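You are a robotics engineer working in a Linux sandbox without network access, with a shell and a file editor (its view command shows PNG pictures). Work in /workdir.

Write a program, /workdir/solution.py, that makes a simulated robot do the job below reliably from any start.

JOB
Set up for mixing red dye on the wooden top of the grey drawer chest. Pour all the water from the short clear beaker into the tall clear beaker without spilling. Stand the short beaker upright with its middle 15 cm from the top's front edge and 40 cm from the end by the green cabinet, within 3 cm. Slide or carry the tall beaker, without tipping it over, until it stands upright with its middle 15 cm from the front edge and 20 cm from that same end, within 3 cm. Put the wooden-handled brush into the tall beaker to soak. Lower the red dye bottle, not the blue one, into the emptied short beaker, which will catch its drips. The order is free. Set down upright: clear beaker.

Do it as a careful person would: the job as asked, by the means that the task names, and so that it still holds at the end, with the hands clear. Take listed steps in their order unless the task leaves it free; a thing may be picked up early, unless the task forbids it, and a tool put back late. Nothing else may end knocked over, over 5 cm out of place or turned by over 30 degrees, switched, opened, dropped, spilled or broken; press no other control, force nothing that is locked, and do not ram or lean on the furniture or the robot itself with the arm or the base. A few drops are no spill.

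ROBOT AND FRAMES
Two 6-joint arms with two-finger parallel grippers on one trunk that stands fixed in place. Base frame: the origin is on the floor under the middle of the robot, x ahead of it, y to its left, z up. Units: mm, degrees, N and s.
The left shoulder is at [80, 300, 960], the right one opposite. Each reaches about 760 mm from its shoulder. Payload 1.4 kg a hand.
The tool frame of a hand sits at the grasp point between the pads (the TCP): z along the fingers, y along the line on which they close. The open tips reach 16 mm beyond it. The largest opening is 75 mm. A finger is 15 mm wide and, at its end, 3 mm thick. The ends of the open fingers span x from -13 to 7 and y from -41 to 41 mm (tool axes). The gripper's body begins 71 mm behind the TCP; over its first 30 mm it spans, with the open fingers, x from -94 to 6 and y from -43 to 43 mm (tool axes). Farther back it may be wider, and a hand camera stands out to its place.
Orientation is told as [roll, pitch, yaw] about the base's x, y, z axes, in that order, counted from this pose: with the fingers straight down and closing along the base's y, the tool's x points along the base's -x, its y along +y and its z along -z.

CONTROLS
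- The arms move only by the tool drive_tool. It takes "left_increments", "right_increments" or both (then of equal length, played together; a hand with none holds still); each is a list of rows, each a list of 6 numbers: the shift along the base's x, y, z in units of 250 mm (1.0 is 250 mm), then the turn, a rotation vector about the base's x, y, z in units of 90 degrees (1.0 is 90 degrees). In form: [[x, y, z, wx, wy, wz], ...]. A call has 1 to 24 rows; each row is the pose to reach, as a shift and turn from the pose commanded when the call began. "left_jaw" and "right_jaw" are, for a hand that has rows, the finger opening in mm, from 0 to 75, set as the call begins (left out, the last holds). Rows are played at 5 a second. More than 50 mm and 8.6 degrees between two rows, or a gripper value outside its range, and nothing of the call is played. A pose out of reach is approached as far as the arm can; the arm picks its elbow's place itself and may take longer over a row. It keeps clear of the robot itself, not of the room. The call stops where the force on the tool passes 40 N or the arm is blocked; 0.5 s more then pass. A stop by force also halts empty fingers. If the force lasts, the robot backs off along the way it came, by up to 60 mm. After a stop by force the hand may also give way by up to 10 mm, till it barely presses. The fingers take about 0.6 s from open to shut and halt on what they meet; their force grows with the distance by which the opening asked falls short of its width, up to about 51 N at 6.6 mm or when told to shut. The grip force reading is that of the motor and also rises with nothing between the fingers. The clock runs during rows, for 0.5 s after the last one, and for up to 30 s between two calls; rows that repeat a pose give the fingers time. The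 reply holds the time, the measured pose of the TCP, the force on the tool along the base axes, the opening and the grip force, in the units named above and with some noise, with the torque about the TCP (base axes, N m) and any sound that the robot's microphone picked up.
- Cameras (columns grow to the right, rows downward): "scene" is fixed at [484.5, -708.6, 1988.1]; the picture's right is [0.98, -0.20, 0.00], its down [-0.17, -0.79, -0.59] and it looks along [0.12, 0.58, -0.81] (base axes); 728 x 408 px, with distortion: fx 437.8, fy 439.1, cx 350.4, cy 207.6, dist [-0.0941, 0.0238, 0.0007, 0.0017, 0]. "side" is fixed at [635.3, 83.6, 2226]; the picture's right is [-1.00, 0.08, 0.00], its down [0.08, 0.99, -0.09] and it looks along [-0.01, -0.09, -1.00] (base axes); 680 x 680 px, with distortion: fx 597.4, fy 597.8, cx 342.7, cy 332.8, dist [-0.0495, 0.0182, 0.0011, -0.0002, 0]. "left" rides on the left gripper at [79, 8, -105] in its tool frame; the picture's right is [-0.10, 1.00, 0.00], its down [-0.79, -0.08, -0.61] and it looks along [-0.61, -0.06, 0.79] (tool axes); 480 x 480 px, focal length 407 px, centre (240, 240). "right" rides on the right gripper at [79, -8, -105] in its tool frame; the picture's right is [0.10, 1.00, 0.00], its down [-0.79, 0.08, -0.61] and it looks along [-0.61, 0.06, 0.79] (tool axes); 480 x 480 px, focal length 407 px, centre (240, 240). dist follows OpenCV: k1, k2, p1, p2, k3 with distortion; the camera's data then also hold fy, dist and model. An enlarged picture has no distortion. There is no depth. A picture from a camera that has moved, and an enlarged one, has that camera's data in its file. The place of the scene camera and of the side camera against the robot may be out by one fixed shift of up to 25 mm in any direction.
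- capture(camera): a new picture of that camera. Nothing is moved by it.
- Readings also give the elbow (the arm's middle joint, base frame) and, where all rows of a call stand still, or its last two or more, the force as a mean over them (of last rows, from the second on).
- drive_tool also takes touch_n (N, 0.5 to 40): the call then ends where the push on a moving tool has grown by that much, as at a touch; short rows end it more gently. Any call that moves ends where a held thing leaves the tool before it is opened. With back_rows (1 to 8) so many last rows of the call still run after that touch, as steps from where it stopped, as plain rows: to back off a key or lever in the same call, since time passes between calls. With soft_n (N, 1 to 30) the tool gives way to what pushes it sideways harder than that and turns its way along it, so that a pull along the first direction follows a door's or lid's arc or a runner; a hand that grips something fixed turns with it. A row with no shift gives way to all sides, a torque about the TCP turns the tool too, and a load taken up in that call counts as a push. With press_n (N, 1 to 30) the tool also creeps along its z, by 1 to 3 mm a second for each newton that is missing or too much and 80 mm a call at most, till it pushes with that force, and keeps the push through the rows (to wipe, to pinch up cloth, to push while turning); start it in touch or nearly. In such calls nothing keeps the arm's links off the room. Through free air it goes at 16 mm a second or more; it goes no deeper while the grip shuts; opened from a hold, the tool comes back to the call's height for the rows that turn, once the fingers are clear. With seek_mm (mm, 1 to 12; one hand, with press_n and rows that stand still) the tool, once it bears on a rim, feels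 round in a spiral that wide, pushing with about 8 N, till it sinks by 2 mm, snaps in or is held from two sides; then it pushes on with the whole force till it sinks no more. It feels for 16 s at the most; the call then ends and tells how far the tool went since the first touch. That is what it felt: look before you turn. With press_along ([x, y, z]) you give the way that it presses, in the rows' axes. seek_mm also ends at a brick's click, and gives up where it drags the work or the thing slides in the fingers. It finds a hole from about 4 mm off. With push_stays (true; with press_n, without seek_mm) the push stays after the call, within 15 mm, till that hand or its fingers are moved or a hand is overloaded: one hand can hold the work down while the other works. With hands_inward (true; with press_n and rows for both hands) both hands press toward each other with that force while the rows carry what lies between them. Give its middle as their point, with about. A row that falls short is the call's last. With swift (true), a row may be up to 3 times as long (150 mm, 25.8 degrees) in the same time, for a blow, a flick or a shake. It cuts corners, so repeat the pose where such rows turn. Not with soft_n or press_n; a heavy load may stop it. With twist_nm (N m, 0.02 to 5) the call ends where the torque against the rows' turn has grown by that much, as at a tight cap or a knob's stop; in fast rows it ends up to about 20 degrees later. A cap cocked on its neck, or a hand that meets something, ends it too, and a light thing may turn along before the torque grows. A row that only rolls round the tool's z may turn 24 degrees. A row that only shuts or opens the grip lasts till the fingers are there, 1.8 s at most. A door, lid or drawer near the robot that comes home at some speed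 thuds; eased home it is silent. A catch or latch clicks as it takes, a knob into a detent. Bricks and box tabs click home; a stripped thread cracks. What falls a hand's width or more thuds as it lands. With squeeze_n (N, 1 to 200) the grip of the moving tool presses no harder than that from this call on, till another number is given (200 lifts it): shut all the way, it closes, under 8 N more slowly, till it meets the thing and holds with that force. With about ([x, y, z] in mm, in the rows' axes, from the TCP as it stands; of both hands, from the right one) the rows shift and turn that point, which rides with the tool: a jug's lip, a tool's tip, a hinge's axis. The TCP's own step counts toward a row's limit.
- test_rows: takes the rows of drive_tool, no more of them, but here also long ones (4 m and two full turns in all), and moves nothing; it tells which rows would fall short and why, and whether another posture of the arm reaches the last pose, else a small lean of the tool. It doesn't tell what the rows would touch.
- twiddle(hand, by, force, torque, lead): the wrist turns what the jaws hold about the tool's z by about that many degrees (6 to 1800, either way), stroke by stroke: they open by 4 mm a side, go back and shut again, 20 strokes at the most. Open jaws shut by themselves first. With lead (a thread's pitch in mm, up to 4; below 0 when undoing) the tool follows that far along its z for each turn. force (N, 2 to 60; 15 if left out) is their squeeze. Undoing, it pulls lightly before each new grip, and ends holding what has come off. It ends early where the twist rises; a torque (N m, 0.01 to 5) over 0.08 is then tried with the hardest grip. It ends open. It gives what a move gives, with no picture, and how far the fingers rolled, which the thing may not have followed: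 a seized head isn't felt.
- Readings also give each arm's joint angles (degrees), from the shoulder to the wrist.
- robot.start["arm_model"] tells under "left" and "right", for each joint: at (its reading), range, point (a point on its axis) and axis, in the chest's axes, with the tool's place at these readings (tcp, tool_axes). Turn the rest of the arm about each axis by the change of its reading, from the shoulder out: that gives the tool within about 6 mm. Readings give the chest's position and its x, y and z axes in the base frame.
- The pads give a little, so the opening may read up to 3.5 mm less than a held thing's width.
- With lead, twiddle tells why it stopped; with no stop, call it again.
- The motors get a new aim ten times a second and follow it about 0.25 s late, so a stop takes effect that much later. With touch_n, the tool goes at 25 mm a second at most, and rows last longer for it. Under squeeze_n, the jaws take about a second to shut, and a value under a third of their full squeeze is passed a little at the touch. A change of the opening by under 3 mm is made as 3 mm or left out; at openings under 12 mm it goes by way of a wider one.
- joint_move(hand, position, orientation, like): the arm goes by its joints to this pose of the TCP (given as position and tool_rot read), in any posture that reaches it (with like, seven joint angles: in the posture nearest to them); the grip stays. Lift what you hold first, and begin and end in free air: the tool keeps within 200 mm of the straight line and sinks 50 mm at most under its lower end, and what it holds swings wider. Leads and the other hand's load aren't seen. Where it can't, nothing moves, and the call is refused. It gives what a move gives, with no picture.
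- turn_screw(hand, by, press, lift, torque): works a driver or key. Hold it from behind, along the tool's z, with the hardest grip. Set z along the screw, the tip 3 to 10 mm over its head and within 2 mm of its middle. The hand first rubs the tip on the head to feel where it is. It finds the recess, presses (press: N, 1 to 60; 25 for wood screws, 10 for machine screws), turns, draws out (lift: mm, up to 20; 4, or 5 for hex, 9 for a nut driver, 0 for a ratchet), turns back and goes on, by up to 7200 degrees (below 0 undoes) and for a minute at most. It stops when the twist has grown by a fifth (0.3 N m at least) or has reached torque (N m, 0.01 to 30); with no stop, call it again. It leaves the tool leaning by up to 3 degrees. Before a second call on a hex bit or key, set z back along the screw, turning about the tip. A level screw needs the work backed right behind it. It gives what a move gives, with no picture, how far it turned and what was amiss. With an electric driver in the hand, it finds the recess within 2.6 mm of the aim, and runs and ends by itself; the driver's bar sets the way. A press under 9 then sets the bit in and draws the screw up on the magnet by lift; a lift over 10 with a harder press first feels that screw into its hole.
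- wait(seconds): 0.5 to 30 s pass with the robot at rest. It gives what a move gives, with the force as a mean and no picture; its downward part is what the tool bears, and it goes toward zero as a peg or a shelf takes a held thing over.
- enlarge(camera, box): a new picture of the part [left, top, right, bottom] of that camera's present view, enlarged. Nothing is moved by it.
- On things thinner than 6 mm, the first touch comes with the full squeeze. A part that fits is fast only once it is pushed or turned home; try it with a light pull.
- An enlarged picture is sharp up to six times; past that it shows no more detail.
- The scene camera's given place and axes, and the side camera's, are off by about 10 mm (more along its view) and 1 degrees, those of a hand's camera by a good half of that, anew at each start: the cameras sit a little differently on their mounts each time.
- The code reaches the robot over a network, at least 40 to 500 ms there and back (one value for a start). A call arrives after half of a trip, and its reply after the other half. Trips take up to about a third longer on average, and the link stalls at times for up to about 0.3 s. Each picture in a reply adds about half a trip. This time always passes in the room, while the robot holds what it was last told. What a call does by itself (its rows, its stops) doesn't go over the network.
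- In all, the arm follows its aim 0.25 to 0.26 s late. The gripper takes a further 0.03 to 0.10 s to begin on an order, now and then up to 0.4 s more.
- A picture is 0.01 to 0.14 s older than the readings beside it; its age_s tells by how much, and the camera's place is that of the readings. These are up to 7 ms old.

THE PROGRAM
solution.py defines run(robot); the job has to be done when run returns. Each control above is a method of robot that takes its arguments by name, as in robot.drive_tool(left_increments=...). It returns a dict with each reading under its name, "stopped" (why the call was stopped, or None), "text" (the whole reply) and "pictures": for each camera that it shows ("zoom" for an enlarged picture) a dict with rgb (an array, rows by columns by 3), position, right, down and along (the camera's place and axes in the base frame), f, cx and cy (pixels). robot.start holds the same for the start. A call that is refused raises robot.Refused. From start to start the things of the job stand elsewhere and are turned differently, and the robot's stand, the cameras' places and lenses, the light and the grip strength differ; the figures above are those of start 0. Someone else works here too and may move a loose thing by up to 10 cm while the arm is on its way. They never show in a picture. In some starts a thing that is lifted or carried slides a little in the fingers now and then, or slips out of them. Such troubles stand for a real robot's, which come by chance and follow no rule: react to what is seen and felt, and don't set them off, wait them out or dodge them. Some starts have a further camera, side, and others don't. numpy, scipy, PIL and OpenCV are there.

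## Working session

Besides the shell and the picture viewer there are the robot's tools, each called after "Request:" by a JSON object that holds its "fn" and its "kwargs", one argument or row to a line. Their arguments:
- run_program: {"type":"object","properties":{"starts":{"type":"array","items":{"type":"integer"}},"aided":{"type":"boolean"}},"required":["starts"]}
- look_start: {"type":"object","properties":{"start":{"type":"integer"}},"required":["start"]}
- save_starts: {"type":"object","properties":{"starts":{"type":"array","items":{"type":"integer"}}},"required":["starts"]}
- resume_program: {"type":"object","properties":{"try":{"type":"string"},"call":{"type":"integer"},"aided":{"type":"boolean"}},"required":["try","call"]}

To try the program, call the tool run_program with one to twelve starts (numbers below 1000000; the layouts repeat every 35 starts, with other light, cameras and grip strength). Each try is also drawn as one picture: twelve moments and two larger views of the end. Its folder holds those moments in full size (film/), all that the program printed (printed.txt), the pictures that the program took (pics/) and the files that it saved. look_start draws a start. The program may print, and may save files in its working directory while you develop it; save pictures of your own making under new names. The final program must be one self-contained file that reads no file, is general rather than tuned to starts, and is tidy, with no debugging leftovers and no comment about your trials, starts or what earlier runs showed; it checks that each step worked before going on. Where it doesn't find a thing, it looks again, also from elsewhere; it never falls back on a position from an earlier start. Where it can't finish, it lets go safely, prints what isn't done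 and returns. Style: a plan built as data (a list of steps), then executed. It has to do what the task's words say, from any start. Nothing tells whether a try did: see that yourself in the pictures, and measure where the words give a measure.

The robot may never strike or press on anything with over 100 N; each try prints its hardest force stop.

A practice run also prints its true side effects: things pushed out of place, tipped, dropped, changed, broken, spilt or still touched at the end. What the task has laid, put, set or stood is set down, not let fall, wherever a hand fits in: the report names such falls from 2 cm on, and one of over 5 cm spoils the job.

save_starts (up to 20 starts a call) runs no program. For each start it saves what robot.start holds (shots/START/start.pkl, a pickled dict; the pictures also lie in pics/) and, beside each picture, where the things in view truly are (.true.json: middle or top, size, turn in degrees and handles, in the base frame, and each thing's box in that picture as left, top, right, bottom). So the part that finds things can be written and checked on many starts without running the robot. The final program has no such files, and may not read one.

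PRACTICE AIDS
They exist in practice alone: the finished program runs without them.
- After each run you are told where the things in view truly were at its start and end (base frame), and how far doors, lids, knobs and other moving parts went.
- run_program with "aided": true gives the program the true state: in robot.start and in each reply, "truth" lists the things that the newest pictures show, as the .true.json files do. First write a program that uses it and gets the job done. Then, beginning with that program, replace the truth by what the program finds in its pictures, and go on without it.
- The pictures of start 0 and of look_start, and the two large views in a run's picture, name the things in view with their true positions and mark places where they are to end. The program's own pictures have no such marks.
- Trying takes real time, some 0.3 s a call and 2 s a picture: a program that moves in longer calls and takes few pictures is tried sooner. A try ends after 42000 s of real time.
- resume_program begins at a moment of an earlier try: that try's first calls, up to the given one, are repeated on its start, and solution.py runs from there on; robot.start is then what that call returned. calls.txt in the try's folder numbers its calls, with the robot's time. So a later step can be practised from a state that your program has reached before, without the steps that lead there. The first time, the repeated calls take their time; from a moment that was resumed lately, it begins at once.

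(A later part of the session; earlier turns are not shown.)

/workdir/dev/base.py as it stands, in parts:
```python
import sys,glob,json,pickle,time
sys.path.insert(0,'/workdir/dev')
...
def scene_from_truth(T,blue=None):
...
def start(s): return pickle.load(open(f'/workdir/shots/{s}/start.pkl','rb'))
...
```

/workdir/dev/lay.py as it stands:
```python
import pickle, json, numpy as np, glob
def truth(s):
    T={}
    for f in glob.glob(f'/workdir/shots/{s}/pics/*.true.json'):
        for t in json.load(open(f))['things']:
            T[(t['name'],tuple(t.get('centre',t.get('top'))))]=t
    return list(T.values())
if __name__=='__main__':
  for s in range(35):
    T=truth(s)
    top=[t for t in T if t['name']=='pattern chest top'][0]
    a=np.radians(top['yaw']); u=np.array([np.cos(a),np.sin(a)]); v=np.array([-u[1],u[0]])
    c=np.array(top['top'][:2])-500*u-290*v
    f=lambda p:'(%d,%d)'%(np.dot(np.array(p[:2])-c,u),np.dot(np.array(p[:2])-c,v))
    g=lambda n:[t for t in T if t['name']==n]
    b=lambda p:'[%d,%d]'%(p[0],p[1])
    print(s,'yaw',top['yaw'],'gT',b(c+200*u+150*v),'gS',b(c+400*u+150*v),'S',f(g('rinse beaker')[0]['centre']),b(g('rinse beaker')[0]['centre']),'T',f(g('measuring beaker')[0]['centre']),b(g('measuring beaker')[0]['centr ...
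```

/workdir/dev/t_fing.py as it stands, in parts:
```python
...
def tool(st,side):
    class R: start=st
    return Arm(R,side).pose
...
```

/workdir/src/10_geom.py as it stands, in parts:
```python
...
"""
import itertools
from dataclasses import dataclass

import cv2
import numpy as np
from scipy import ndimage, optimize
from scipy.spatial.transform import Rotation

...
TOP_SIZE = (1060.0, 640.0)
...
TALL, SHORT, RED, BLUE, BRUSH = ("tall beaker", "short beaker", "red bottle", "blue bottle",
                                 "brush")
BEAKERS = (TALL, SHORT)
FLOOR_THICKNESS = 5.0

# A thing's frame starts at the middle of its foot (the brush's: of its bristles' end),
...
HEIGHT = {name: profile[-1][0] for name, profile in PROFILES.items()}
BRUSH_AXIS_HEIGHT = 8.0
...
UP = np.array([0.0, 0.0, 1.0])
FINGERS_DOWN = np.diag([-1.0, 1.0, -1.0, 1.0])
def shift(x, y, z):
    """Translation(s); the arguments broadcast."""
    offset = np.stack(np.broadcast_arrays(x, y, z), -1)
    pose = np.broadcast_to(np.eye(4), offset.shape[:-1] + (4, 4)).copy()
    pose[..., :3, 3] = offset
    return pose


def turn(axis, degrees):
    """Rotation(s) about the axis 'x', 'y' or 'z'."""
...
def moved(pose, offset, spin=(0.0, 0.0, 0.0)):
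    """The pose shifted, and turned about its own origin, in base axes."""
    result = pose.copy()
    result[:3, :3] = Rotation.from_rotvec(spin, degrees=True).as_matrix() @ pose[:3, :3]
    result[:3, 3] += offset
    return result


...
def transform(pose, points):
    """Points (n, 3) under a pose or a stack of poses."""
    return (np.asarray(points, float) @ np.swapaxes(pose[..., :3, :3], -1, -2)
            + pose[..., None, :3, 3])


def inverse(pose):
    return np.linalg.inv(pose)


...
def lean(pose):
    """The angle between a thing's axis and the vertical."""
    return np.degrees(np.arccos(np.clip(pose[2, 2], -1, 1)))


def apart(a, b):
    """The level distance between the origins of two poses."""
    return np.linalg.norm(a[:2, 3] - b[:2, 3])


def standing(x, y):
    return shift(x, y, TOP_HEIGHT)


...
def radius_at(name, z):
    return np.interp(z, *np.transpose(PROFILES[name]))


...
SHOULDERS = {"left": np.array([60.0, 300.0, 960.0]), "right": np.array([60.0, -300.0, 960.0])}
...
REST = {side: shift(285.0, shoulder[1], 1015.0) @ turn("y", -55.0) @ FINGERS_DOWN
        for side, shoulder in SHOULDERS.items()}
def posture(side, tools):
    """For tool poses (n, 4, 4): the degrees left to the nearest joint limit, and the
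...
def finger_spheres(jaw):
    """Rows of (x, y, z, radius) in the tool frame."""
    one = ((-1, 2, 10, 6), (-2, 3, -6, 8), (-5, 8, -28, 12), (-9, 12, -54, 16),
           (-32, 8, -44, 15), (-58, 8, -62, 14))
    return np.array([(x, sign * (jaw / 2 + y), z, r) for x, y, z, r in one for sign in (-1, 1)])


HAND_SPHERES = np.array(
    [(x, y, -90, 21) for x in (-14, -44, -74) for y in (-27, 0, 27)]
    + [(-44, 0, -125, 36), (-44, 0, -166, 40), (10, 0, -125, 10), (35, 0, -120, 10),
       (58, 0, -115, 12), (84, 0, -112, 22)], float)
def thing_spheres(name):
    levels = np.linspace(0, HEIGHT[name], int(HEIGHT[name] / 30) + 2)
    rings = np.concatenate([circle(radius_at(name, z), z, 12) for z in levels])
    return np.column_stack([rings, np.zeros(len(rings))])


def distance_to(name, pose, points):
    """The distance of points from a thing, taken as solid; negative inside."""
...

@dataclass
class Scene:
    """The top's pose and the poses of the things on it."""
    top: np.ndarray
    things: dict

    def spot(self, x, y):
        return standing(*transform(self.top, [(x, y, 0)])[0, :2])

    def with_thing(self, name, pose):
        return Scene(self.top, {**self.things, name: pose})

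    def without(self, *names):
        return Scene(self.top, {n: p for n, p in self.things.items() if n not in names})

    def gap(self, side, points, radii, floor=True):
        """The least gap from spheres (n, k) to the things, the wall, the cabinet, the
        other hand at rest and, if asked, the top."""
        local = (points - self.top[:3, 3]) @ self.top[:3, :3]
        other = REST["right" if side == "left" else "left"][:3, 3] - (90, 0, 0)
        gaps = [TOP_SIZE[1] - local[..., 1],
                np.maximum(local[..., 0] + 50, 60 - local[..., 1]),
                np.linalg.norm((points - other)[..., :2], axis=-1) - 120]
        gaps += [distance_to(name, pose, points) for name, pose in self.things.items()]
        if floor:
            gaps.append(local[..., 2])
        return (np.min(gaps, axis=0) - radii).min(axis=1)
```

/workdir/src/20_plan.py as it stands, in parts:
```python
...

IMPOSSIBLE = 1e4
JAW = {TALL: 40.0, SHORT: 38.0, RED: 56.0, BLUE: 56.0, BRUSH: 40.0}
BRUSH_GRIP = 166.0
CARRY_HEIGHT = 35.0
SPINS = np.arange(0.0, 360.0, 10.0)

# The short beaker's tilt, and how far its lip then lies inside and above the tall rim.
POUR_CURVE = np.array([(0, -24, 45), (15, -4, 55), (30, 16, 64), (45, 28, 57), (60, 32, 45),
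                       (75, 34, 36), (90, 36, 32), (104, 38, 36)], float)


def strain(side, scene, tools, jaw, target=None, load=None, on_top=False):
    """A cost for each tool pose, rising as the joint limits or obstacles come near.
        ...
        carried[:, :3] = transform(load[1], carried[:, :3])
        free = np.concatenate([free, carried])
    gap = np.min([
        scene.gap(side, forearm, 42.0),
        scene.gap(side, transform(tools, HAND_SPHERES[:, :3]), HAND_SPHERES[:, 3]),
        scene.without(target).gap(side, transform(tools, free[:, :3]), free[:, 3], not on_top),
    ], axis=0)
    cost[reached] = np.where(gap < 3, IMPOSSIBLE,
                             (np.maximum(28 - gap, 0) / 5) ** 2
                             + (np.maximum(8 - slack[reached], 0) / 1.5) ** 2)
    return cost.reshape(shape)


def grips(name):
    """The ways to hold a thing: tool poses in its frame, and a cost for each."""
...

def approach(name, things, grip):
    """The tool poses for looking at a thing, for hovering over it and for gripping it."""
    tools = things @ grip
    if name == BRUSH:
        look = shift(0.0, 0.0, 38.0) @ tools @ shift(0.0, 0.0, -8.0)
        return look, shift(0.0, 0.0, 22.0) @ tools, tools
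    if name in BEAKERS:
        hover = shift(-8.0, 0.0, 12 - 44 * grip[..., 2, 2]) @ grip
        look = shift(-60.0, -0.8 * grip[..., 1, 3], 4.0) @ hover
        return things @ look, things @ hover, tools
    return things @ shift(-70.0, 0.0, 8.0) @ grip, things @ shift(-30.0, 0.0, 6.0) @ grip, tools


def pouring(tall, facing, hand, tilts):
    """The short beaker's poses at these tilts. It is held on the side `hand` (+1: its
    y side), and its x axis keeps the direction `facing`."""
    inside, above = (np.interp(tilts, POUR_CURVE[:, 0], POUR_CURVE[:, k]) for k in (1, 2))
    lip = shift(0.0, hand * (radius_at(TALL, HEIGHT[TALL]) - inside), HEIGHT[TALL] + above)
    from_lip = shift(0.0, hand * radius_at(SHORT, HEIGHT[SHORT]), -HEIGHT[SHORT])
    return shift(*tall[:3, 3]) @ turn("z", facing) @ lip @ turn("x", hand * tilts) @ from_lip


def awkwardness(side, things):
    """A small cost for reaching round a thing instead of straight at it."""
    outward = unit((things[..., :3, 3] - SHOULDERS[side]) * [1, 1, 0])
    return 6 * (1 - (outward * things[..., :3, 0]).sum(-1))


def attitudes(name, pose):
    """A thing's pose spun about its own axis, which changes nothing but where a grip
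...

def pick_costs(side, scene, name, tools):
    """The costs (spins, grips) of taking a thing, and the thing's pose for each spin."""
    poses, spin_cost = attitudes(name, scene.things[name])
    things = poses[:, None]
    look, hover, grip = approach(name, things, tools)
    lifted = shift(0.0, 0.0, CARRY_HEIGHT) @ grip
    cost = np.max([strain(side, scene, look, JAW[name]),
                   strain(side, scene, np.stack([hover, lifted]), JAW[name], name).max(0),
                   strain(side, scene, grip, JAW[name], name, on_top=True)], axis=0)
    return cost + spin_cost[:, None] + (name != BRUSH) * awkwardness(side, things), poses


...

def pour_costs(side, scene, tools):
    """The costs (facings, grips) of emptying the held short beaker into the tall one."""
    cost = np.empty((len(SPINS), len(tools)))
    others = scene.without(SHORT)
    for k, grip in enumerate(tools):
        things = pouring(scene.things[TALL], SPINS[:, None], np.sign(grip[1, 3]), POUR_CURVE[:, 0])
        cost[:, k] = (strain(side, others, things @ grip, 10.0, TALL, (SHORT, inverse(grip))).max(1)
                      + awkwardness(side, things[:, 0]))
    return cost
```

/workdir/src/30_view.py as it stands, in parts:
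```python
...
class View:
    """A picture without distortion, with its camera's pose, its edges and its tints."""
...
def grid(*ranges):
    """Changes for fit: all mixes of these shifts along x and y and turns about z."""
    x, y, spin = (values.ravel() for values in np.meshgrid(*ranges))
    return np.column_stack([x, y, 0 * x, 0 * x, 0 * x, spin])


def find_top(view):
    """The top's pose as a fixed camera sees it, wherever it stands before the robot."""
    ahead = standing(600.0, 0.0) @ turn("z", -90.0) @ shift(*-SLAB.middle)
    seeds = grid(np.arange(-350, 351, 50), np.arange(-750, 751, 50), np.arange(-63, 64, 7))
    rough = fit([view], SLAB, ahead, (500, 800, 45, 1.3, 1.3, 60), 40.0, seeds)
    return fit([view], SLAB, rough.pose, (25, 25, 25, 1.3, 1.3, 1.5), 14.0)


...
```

View /workdir/v/a.png

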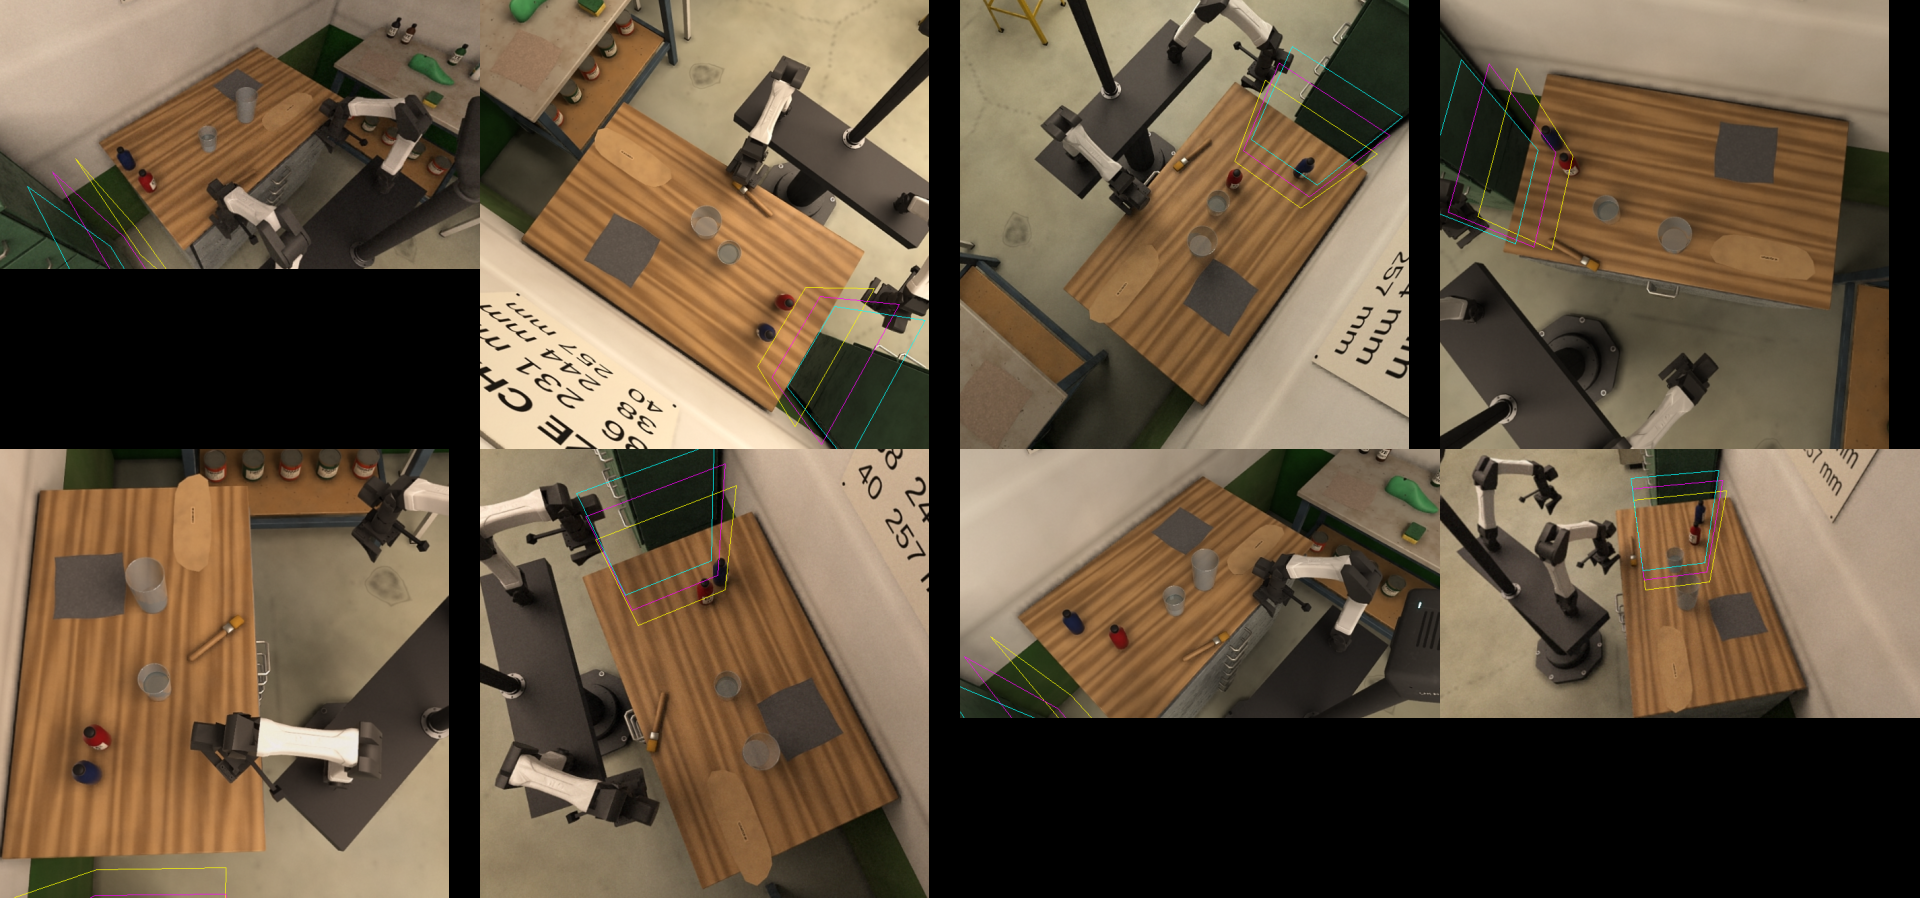

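```bash
cd /workdir && ls runs/008_start24/pics | head -12; python3 - <<'EOF'
s=open('src/10_geom.py').read()
s=s.replace("from dataclasses import dataclass\n","from dataclasses import dataclass, replace\n").replace("import itertools\n","").replace("from scipy import ndimage, optimize\n","")
s=s.replace('''FLOOR_THICKNESS = 5.0
''','''GOALS = {TALL: (200.0, 150.0), SHORT: (400.0, 150.0)}
GOAL_TOLERANCE = 18.0
CONTAINERS = {RED: SHORT, BRUSH: TALL}
FLOOR_THICKNESS = 4.0
''')
a=s.index('@dataclass\nclass Scene')
s=s[:a]+'''def arm_spheres(side, tool, jaw):
    """Spheres that fill a whole arm, as rows of (x, y, z, radius) in the base frame."""
    _, (elbow,), (forearm_end,) = posture(side, tool[None])
    links = np.concatenate([np.linspace(SHOULDERS[side], elbow, 7),
                            np.linspace(elbow, forearm_end, 7)])
    hand = np.concatenate([HAND_SPHERES, finger_spheres(jaw)])
    hand[:, :3] = transform(tool, hand[:, :3])
    return np.concatenate([hand, np.column_stack([links, np.full(len(links), 42.0)])])


@dataclass
class Scene:
    """What is known: the top's pose, the poses of the things on it, whether the water is
    poured, and by how much more than usual all these places may be off."""
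    top: np.ndarray
    things: dict
    poured: bool = False
    doubt: float = 0.0

    def goal(self, name):
        """Where a thing is to end."""
        if name in CONTAINERS:
            return shift(*self.things[CONTAINERS[name]][:3, 3] + FLOOR_THICKNESS * UP)
        return self.top @ shift(*GOALS[name], 0.0)

    def container_of(self, name):
        container = CONTAINERS.get(name)
        if container in self.things and lean(self.things[name]) < 45:
            if apart(self.things[name], self.things[container]) < radius_at(container, 0):
                return container
        return None

    def contents(self, name):
        return [other for other in self.things if name and self.container_of(other) == name]

    def with_thing(self, name, pose):
        """The scene with a thing elsewhere, along with what stands in it."""
        carried = {other: moved(self.things[other], (pose - self.things[name])[:3, 3])
                   for other in self.contents(name)}
        return replace(self, things={**self.things, **carried, name: pose})

    def without(self, name):
        gone = [name, *self.contents(name)]
        return replace(self, things={n: pose for n, pose in self.things.items() if n not in gone})

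    def shifted(self, change):
        return replace(self, top=change @ self.top,
                       things={name: change @ pose for name, pose in self.things.items()})

    def gap(self, side, points, radii, floor=True):
        """The least gap from spheres (n, k) to the things, the wall, the cabinet, the
        other hand at rest and, if asked, the top."""
        local = (points - self.top[:3, 3]) @ self.top[:3, :3]
        other = REST["right" if side == "left" else "left"][:3, 3] - (90, 0, 0)
        gaps = [TOP_SIZE[1] - local[..., 1],
                np.maximum(local[..., 0] + 270, 130 - local[..., 1]),
                np.linalg.norm((points - other)[..., :2], axis=-1) - 120]
        gaps += [distance_to(name, pose, points) for name, pose in self.things.items()]
        if floor:
            gaps.append(local[..., 2] + self.doubt)
        return (np.min(gaps, axis=0) - radii).min(axis=1)
'''
open('src/10_geom.py','w').write(s)

s=open('src/20_plan.py').read()
s=s.replace("(np.maximum(28 - gap, 0) / 5) ** 2","(np.maximum(28 + scene.doubt - gap, 0) / 5) ** 2")
a=s.index('def approach('); b=s.index('def pouring(')
s=s[:a]+'''def hovering(name, things, grip):
    """The tool poses from which a grip is closed in on, and to which it is left."""
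    if name in BEAKERS:
        return things @ shift(-8.0, 0.0, 12 - 44 * grip[..., 2, 2]) @ grip
    if name == BRUSH:
        return things @ grip @ shift(0.0, 0.0, -36.0)
    return things @ shift(-30.0, 0.0, 6.0) @ grip


def lookout(side, scene, name, grip):
    """A tool pose like the grip, from which the hand's camera has the thing in full view."""
    pitch = lean(grip @ FINGERS_DOWN)
    spin, nod, distance = (values.ravel() for values in np.meshgrid(
        (-40, -20, 0, 20, 40), (-10, 0, 10, 20, 30), (175, 205, 235, 265)))
    aim = transform(scene.things[name], [(0, 0, LOOK_AT[name])])[0]
    tools = turn("z", spin) @ moved(grip, -grip[:3, 3]) @ turn("y", nod)
    tools = shift(*aim) @ tools @ shift(*-(HAND_CAMERA + distance[:, None] * HAND_SIGHT).T)
    cost = (strain(side, scene, tools, JAW[name]) + (spin / 18) ** 2 + ((distance - 235) / 30) ** 2
            + (nod / 14) ** 2 + (np.maximum(pitch - nod - 52, 0) / 8) ** 2)
    return tools[np.argmin(cost)]


'''+s[b:]
a=s.index('def pick_costs('); b=s.index('def pour_costs(')
s=s[:a]+'''def lift_height(container):
    return HEIGHT[container] + 14 - FLOOR_THICKNESS if container else CARRY_HEIGHT


def grip_costs(side, scene, name, tools, place, container):
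    """The costs (spins, grips) of taking a thing from a place or of putting it there, and
    the thing's pose for each spin."""
    poses, spin_cost = attitudes(name, place)
    things = poses[:, None]
    others = scene.without(name)
    low = np.stack([things @ tools, hovering(name, things, tools)])
    cost = np.maximum(
        strain(side, others, low, JAW[name], container, on_top=True).max(0),
        strain(side, others, shift(0.0, 0.0, lift_height(container)) @ low[0], JAW[name]))
    cost += strain(side, scene.with_thing(name, place), low[0], JAW[name], name, on_top=True) > 1e3 and 0
    return cost + spin_cost[:, None] + (lean(place) < 45) * awkwardness(side, things), poses


'''+s[b:]
s=s.replace('''    others = scene.without(name)
    low = np.stack([things @ tools, hovering(name, things, tools)])
    cost = np.maximum(
        strain(side, others, low, JAW[name], container, on_top=True).max(0),
        strain(side, others, shift(0.0, 0.0, lift_height(container)) @ low[0], JAW[name]))
    cost += strain(side, scene.with_thing(name, place), low[0], JAW[name], name, on_top=True) > 1e3 and 0
''','''    down = things @ tools
    path = np.stack([down, hovering(name, things, tools),
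                     shift(0.0, 0.0, lift_height(container)) @ down])
    cost = strain(side, scene.with_thing(name, place), path, JAW[name], container or name,
                  on_top=True).max(0)
''')
s=s.replace('''SPINS = np.arange(0.0, 360.0, 10.0)
''','''SPINS = np.arange(0.0, 360.0, 10.0)
LOOK_AT = {TALL: 125.0, SHORT: 75.0, RED: 100.0, BRUSH: 60.0}

# In the tool frame: the hand's camera, and a line of sight that passes the fingertips.
HAND_CAMERA = np.array([79.0, 0.0, -105.0])
HAND_SIGHT = np.array([-0.39, 0.0, 0.92])
''').replace("JAW = {TALL: 40.0, SHORT: 38.0, RED: 56.0, BLUE: 56.0, BRUSH: 40.0}","JAW = {TALL: 40.0, SHORT: 38.0, RED: 56.0, BRUSH: 44.0}")
s+='''

@dataclass
class Step:
    """Take a thing, empty it on the way if so told, and put it at its goal or, with aside,
    at that pose in the top's frame."""
    name: str
    pour: bool = False
    aside: np.ndarray = None

    @property
    def container(self):
        return CONTAINERS.get(self.name) if self.aside is None else None

    def place(self, scene):
        return scene.goal(self.name) if self.aside is None else scene.top @ self.aside

    def outcome(self, scene):
        return replace(scene.with_thing(self.name, self.place(scene)),
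                       poured=scene.poured or self.pour)

    def __str__(self):
        if self.aside is not None:
            return f"set the {self.name} aside"
        if self.container:
            return f"put the {self.name} into the {self.container}"
        return self.pour * "pour the water and " + f"stand the {self.name} at its place"


@dataclass
class Way:
    """How a step is done: the arm, the grip, and the thing's pose spun to suit it."""
    cost: float
    side: str = None
    grip: np.ndarray = None
    source: np.ndarray = None


def open_steps(scene):
    """The steps of the job that are still to do."""
    placed = {name: apart(scene.things[name], scene.goal(name)) < GOAL_TOLERANCE for name in GOALS}
    done = {TALL: placed[TALL], SHORT: placed[SHORT] and scene.poured,
            RED: placed[SHORT] and scene.container_of(RED), BRUSH: scene.container_of(BRUSH)}
    return [Step(name, pour=name == SHORT and not scene.poured) for name in done if not done[name]]


def is_ready(scene, step):
    """Whether all that must come before a step is done, and its place is free."""
    waiting = [other.name for other in open_steps(scene)]
    if step.container:
        return scene.poured and step.container not in waiting
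    if step.name == SHORT and scene.contents(SHORT):
        return False
    body = transform(step.place(scene), thing_spheres(step.name)[:, :3])
    return all(distance_to(name, pose, body).min() > 10
               for name, pose in scene.without(step.name).things.items())


def choose_way(scene, step):
    name, best = step.name, Way(IMPOSSIBLE)
    tools, grip_cost = grips(name)
    if name == TALL and scene.poured:
        grip_cost = 2 * grip_cost + 5
    for side in SHOULDERS:
        put = grip_costs(side, scene, name, tools, step.place(scene), step.container)[0].min(0)
        if put.min() >= best.cost:
            continue
        pick, sources = grip_costs(side, scene, name, tools, scene.things[name],
                                   scene.container_of(name))
        cost = STEP_COST + grip_cost + pick.min(0) + put
        hopeful = cost < best.cost
        if step.pour:
            cost[hopeful] += pour_costs(side, scene, tools[hopeful]).min(0)
        k = np.argmin(cost)
        if cost[k] < best.cost:
            best = Way(cost[k], side, tools[k], sources[np.argmin(pick[:, k])])
    return best


def best_order(scene):
    """The cheapest order of the open steps, with its cost. Steps that can't be done are
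    left out, at a high cost."""
    todo = open_steps(scene)
    orders = [(IMPOSSIBLE * len(todo), [])]
    for step in todo:
        cost = choose_way(scene, step).cost if is_ready(scene, step) else IMPOSSIBLE
        if cost < IMPOSSIBLE:
            later_cost, later = best_order(step.outcome(scene))
            orders.append((cost + later_cost, [step, *later]))
    return min(orders, key=lambda order: order[0])


def free_spots(scene, name):
    """Poses in the top's frame where a thing is in nobody's way."""
    rests = [np.eye(4)]
    if name == BRUSH:
        rests = [shift(0.0, 0.0, BRUSH_AXIS_HEIGHT) @ turn("z", direction) @ turn("y", 90.0)
                 @ shift(0.0, 0.0, -HEIGHT[BRUSH] / 2) for direction in (30.0, 150.0)]
    taken = [*scene.without(name).things.items(), *((other, scene.goal(other)) for other in GOALS)]
    spots = [shift(x, y, 0.0) @ rest for x in np.arange(80.0, 950, 65)
             for y in np.arange(90.0, 420, 65) for rest in rests]
    body = thing_spheres(name)[:, :3]
    return [spot for spot in spots
            if min(apart(scene.top @ spot, shift(*point)) for point in SHOULDERS.values()) < 600
            and all(distance_to(other, pose, transform(scene.top @ spot, body)).min() > 45
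                    for other, pose in taken)]


def aside_steps(scene, name):
    """The most promising steps that set a thing aside, for the other arm or for later."""
    later = replace(scene, poured=False).with_thing(TALL, scene.goal(TALL))
    later = later.with_thing(SHORT, scene.goal(SHORT)) if name in CONTAINERS else scene
    rated = []
    for spot in free_spots(scene, name):
        step = Step(name, aside=spot)
        cost = choose_way(scene, step).cost
        if cost < IMPOSSIBLE:
            rated.append((cost + choose_way(step.outcome(later), Step(name)).cost, cost, step))
    chosen = []
    for _, cost, step in sorted(rated, key=lambda entry: entry[0]):
        if all(apart(step.aside, other.aside) > 100 for _, other in chosen):
            chosen.append((cost, step))
    return chosen[:3]


def make_plan(scene):
    """The list of steps that does the rest of the job with the least strain."""
    opening = []
    cost, steps = best_order(scene)
    while cost > EASY_COST * len(steps) and len(opening) < 3:
        trials = [(aside_cost, aside, *best_order(aside.outcome(scene)))
                  for name in (TALL, SHORT, RED, BRUSH)
                  for aside_cost, aside in aside_steps(scene, name)]
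        better = [trial for trial in trials if trial[0] + trial[2] < cost]
        if not better:
            break
        _, aside, cost, steps = min(better, key=lambda trial: trial[0] + trial[2])
        opening.append(aside)
        scene = aside.outcome(scene)
    return opening + steps
'''
s=s.replace("IMPOSSIBLE = 1e4\n","IMPOSSIBLE, EASY_COST, STEP_COST = 1e4, 32.0, 12.0\n")
open('src/20_plan.py','w').write(s)
s=open('dev/base.py').read().replace("import sys,glob","from scipy import ndimage, optimize\nimport sys,glob")
open('dev/base.py','w').write(s)
EOF
cat > dev/t_scenes.py <<'EOF'
from base import *
out={}
for s in range(35):
    sc=scene_from_truth(truth(s)); st=start(s); V=[]
    for cam in ('scene','side'):
        v=View(st['pictures'][cam]); ft=find_top(v); v.pose=sc.top@inverse(ft.pose)@v.pose; V.append(v)
    g=grid(np.arange(20,1050,12),np.arange(20,630,12),[0]); g[:,:3]=g[:,:3]@sc.top[:3,:3].T
    for name in (RED,BLUE): sc.things[name]=standing(*fit(V,SHAPES[name],sc.top,(1e4,1e4,0,0,0,0),6.,g).pose[:2,3])
    out[s]=(sc.top,sc.things)
pickle.dump(out,open('/workdir/dev/scenes.pkl','wb'))
EOF
cat > dev/feas.py <<'EOF'
from base import *
S=pickle.load(open('/workdir/dev/scenes.pkl','rb'))
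for s in eval(sys.argv[1]):
    t=time.time(); sc=Scene(*S[s]); plan=make_plan(sc); line='%2d %3.0fs'%(s,time.time()-t)
    for st in plan:
        w=choose_way(sc,st); line+=' | %s%s %s %2.0f° %3.0f'%(st.name[:3],'' if st.aside is None else str(st.aside[:2,3].astype(int)),w.side[0],lean(w.grip@FINGERS_DOWN),w.cost); sc=st.outcome(sc)
    print(line,'OPEN' if open_steps(sc) else '',flush=True)
EOF
cd dev; export OMP_NUM_THREADS=1 OPENBLAS_NUM_THREADS=1; time python3 t_scenes.py
```

```text
000_left.json
000_left.png
000_right.json
000_right.png
000_scene.json
000_scene.png
000_side.json
000_side.png
005_right.json
005_right.png
008_right.json
008_right.png
real	6m57.101s
user	3m54.796s
sys	0m12.004s
```

```bash
cd /workdir/dev; export OMP_NUM_THREADS=1 OPENBLAS_NUM_THREADS=1; (timeout 560 python3 feas.py "range(0,35,2)" > /tmp/a 2>&1 & timeout 560 python3 feas.py "range(1,35,2)" > /tmp/b 2>&1; wait; cat /tmp/a /tmp/b | sort -n)
```

```text
 0   1s | tal l 70°  28 | sho l 43°  13 | red l 55°  12 | bru l 90°  12 
 1   6s | tal[535  90] r 73°  32 | tal l 49°  14 | sho l 55°  18 | red l 60°  12 | bru l 80°  13 
 2  15s | tal[535  90] r 52°  15 | tal l 40°  12 | sho l 49°  14 | red l 50°  14 | bru l 90°  14 
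 3   1s | tal r 61°  20 | sho r 58°  19 | red l 70°  13 | bru r 105°  21 
 4   1s | tal l 64°  23 | sho l 49°  14 | red l 55°  12 | bru l 95°  13 
 5  16s | bru[161  43] l 110°  16 | tal r 67°  25 | sho l 58°  19 | red l 75°  14 | bru l 90°  13 
 6   1s | tal l 61°  20 | sho l 49°  14 | red l 70°  15 | bru l 90°  13 
 7   6s | tal[535 155] r 64°  25 | tal l 70°  28 | sho l 61°  20 | red l 70°  20 | bru l 105°  21 
 8  13s | tal[600  90] r 58°  18 | sho l 58°  21 | red l 55°  12 | tal l 49°  21 | bru l 100°  14 
 9   9s | bru[161  43] l 105°  15 | tal l 76°  46 | sho l 40°  13 | red l 60°  12 | bru l 90°  13 
10   1s | tal l 70°  28 | sho l 49°  14 | bru l 90°  13 | red l 85°  41 
11   1s | tal l 70°  31 | sho l 43°  13 | bru l 90°  15 | red l 80°  16 
12   1s | tal l 76°  43 | sho l 58°  19 | red l 60°  12 | bru l 80°  12 
13   1s | sho l 67°  27 | red l 50°  12 | tal l 64°  38 | bru l 95°  17 
14   1s | tal l 55°  17 | sho l 46°  13 | red l 60°  13 | bru l 85°  13 
15   1s | tal l 40°  12 | sho l 43°  13 | red l 75°  14 | bru l 80°  12 
16   2s | tal l 67°  25 | sho l 43°  26 | red r 60°  14 | bru l 95°  16 
17   1s | tal l 70°  29 | sho l 49°  14 | red l 55°  12 | bru l 95°  21 
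18   1s | tal r 76°  35 | sho l 58°  19 | red l 65°  13 | bru r 105°  15 
19   1s | tal r 46°  13 | sho r 55°  17 | red r 70°  13 | bru r 100°  22 
20   0s | tal l 76°  55 | sho l 49°  15 | red l 65°  13 | bru l 75°  15 
21   1s | tal r 61°  20 | sho r 46°  13 | red r 70°  13 | bru r 85°  12 
22   1s | tal r 55°  17 | sho r 64°  23 | red l 70°  13 | bru r 80°  18 
23   1s | tal l 76°  35 | sho l 52°  15 | red l 75°  36 | bru l 95°  16 
24   1s | tal r 70°  28 | sho l 49°  15 | red l 65°  13 | bru l 85°  13 
25   2s | tal r 52°  15 | sho r 61°  21 | red l 60°  12 | bru l 70°  20 
26   0s | tal l 76°  35 | sho l 58°  18 | red l 60°  12 | bru l 110°  28 
27   1s | sho r 52°  15 | red l 65°  13 | tal r 70°  50 | bru l 75°  13 
28   1s | tal l 76°  36 | sho l 49°  14 | red l 55°  12 | bru r 105°  17 
29   1s | tal r 64°  23 | sho r 73°  33 | red l 65°  13 | bru r 105°  21 
30   1s | sho r 58°  18 | red l 50°  12 | tal l 70°  51 | bru l 105°  15 
31   1s | tal l 70°  29 | sho l 52°  16 | red l 50°  12 | bru l 90°  12 
32   1s | tal l 64°  23 | sho l 49°  14 | red l 80°  19 | bru l 100°  14 
33   1s | tal l 73°  33 | sho l 49°  14 | bru l 80°  12 | red l 80°  24 
34   1s | tal l 70°  30 | sho l 46°  14 | red l 55°  12 | bru l 85°  17 
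```

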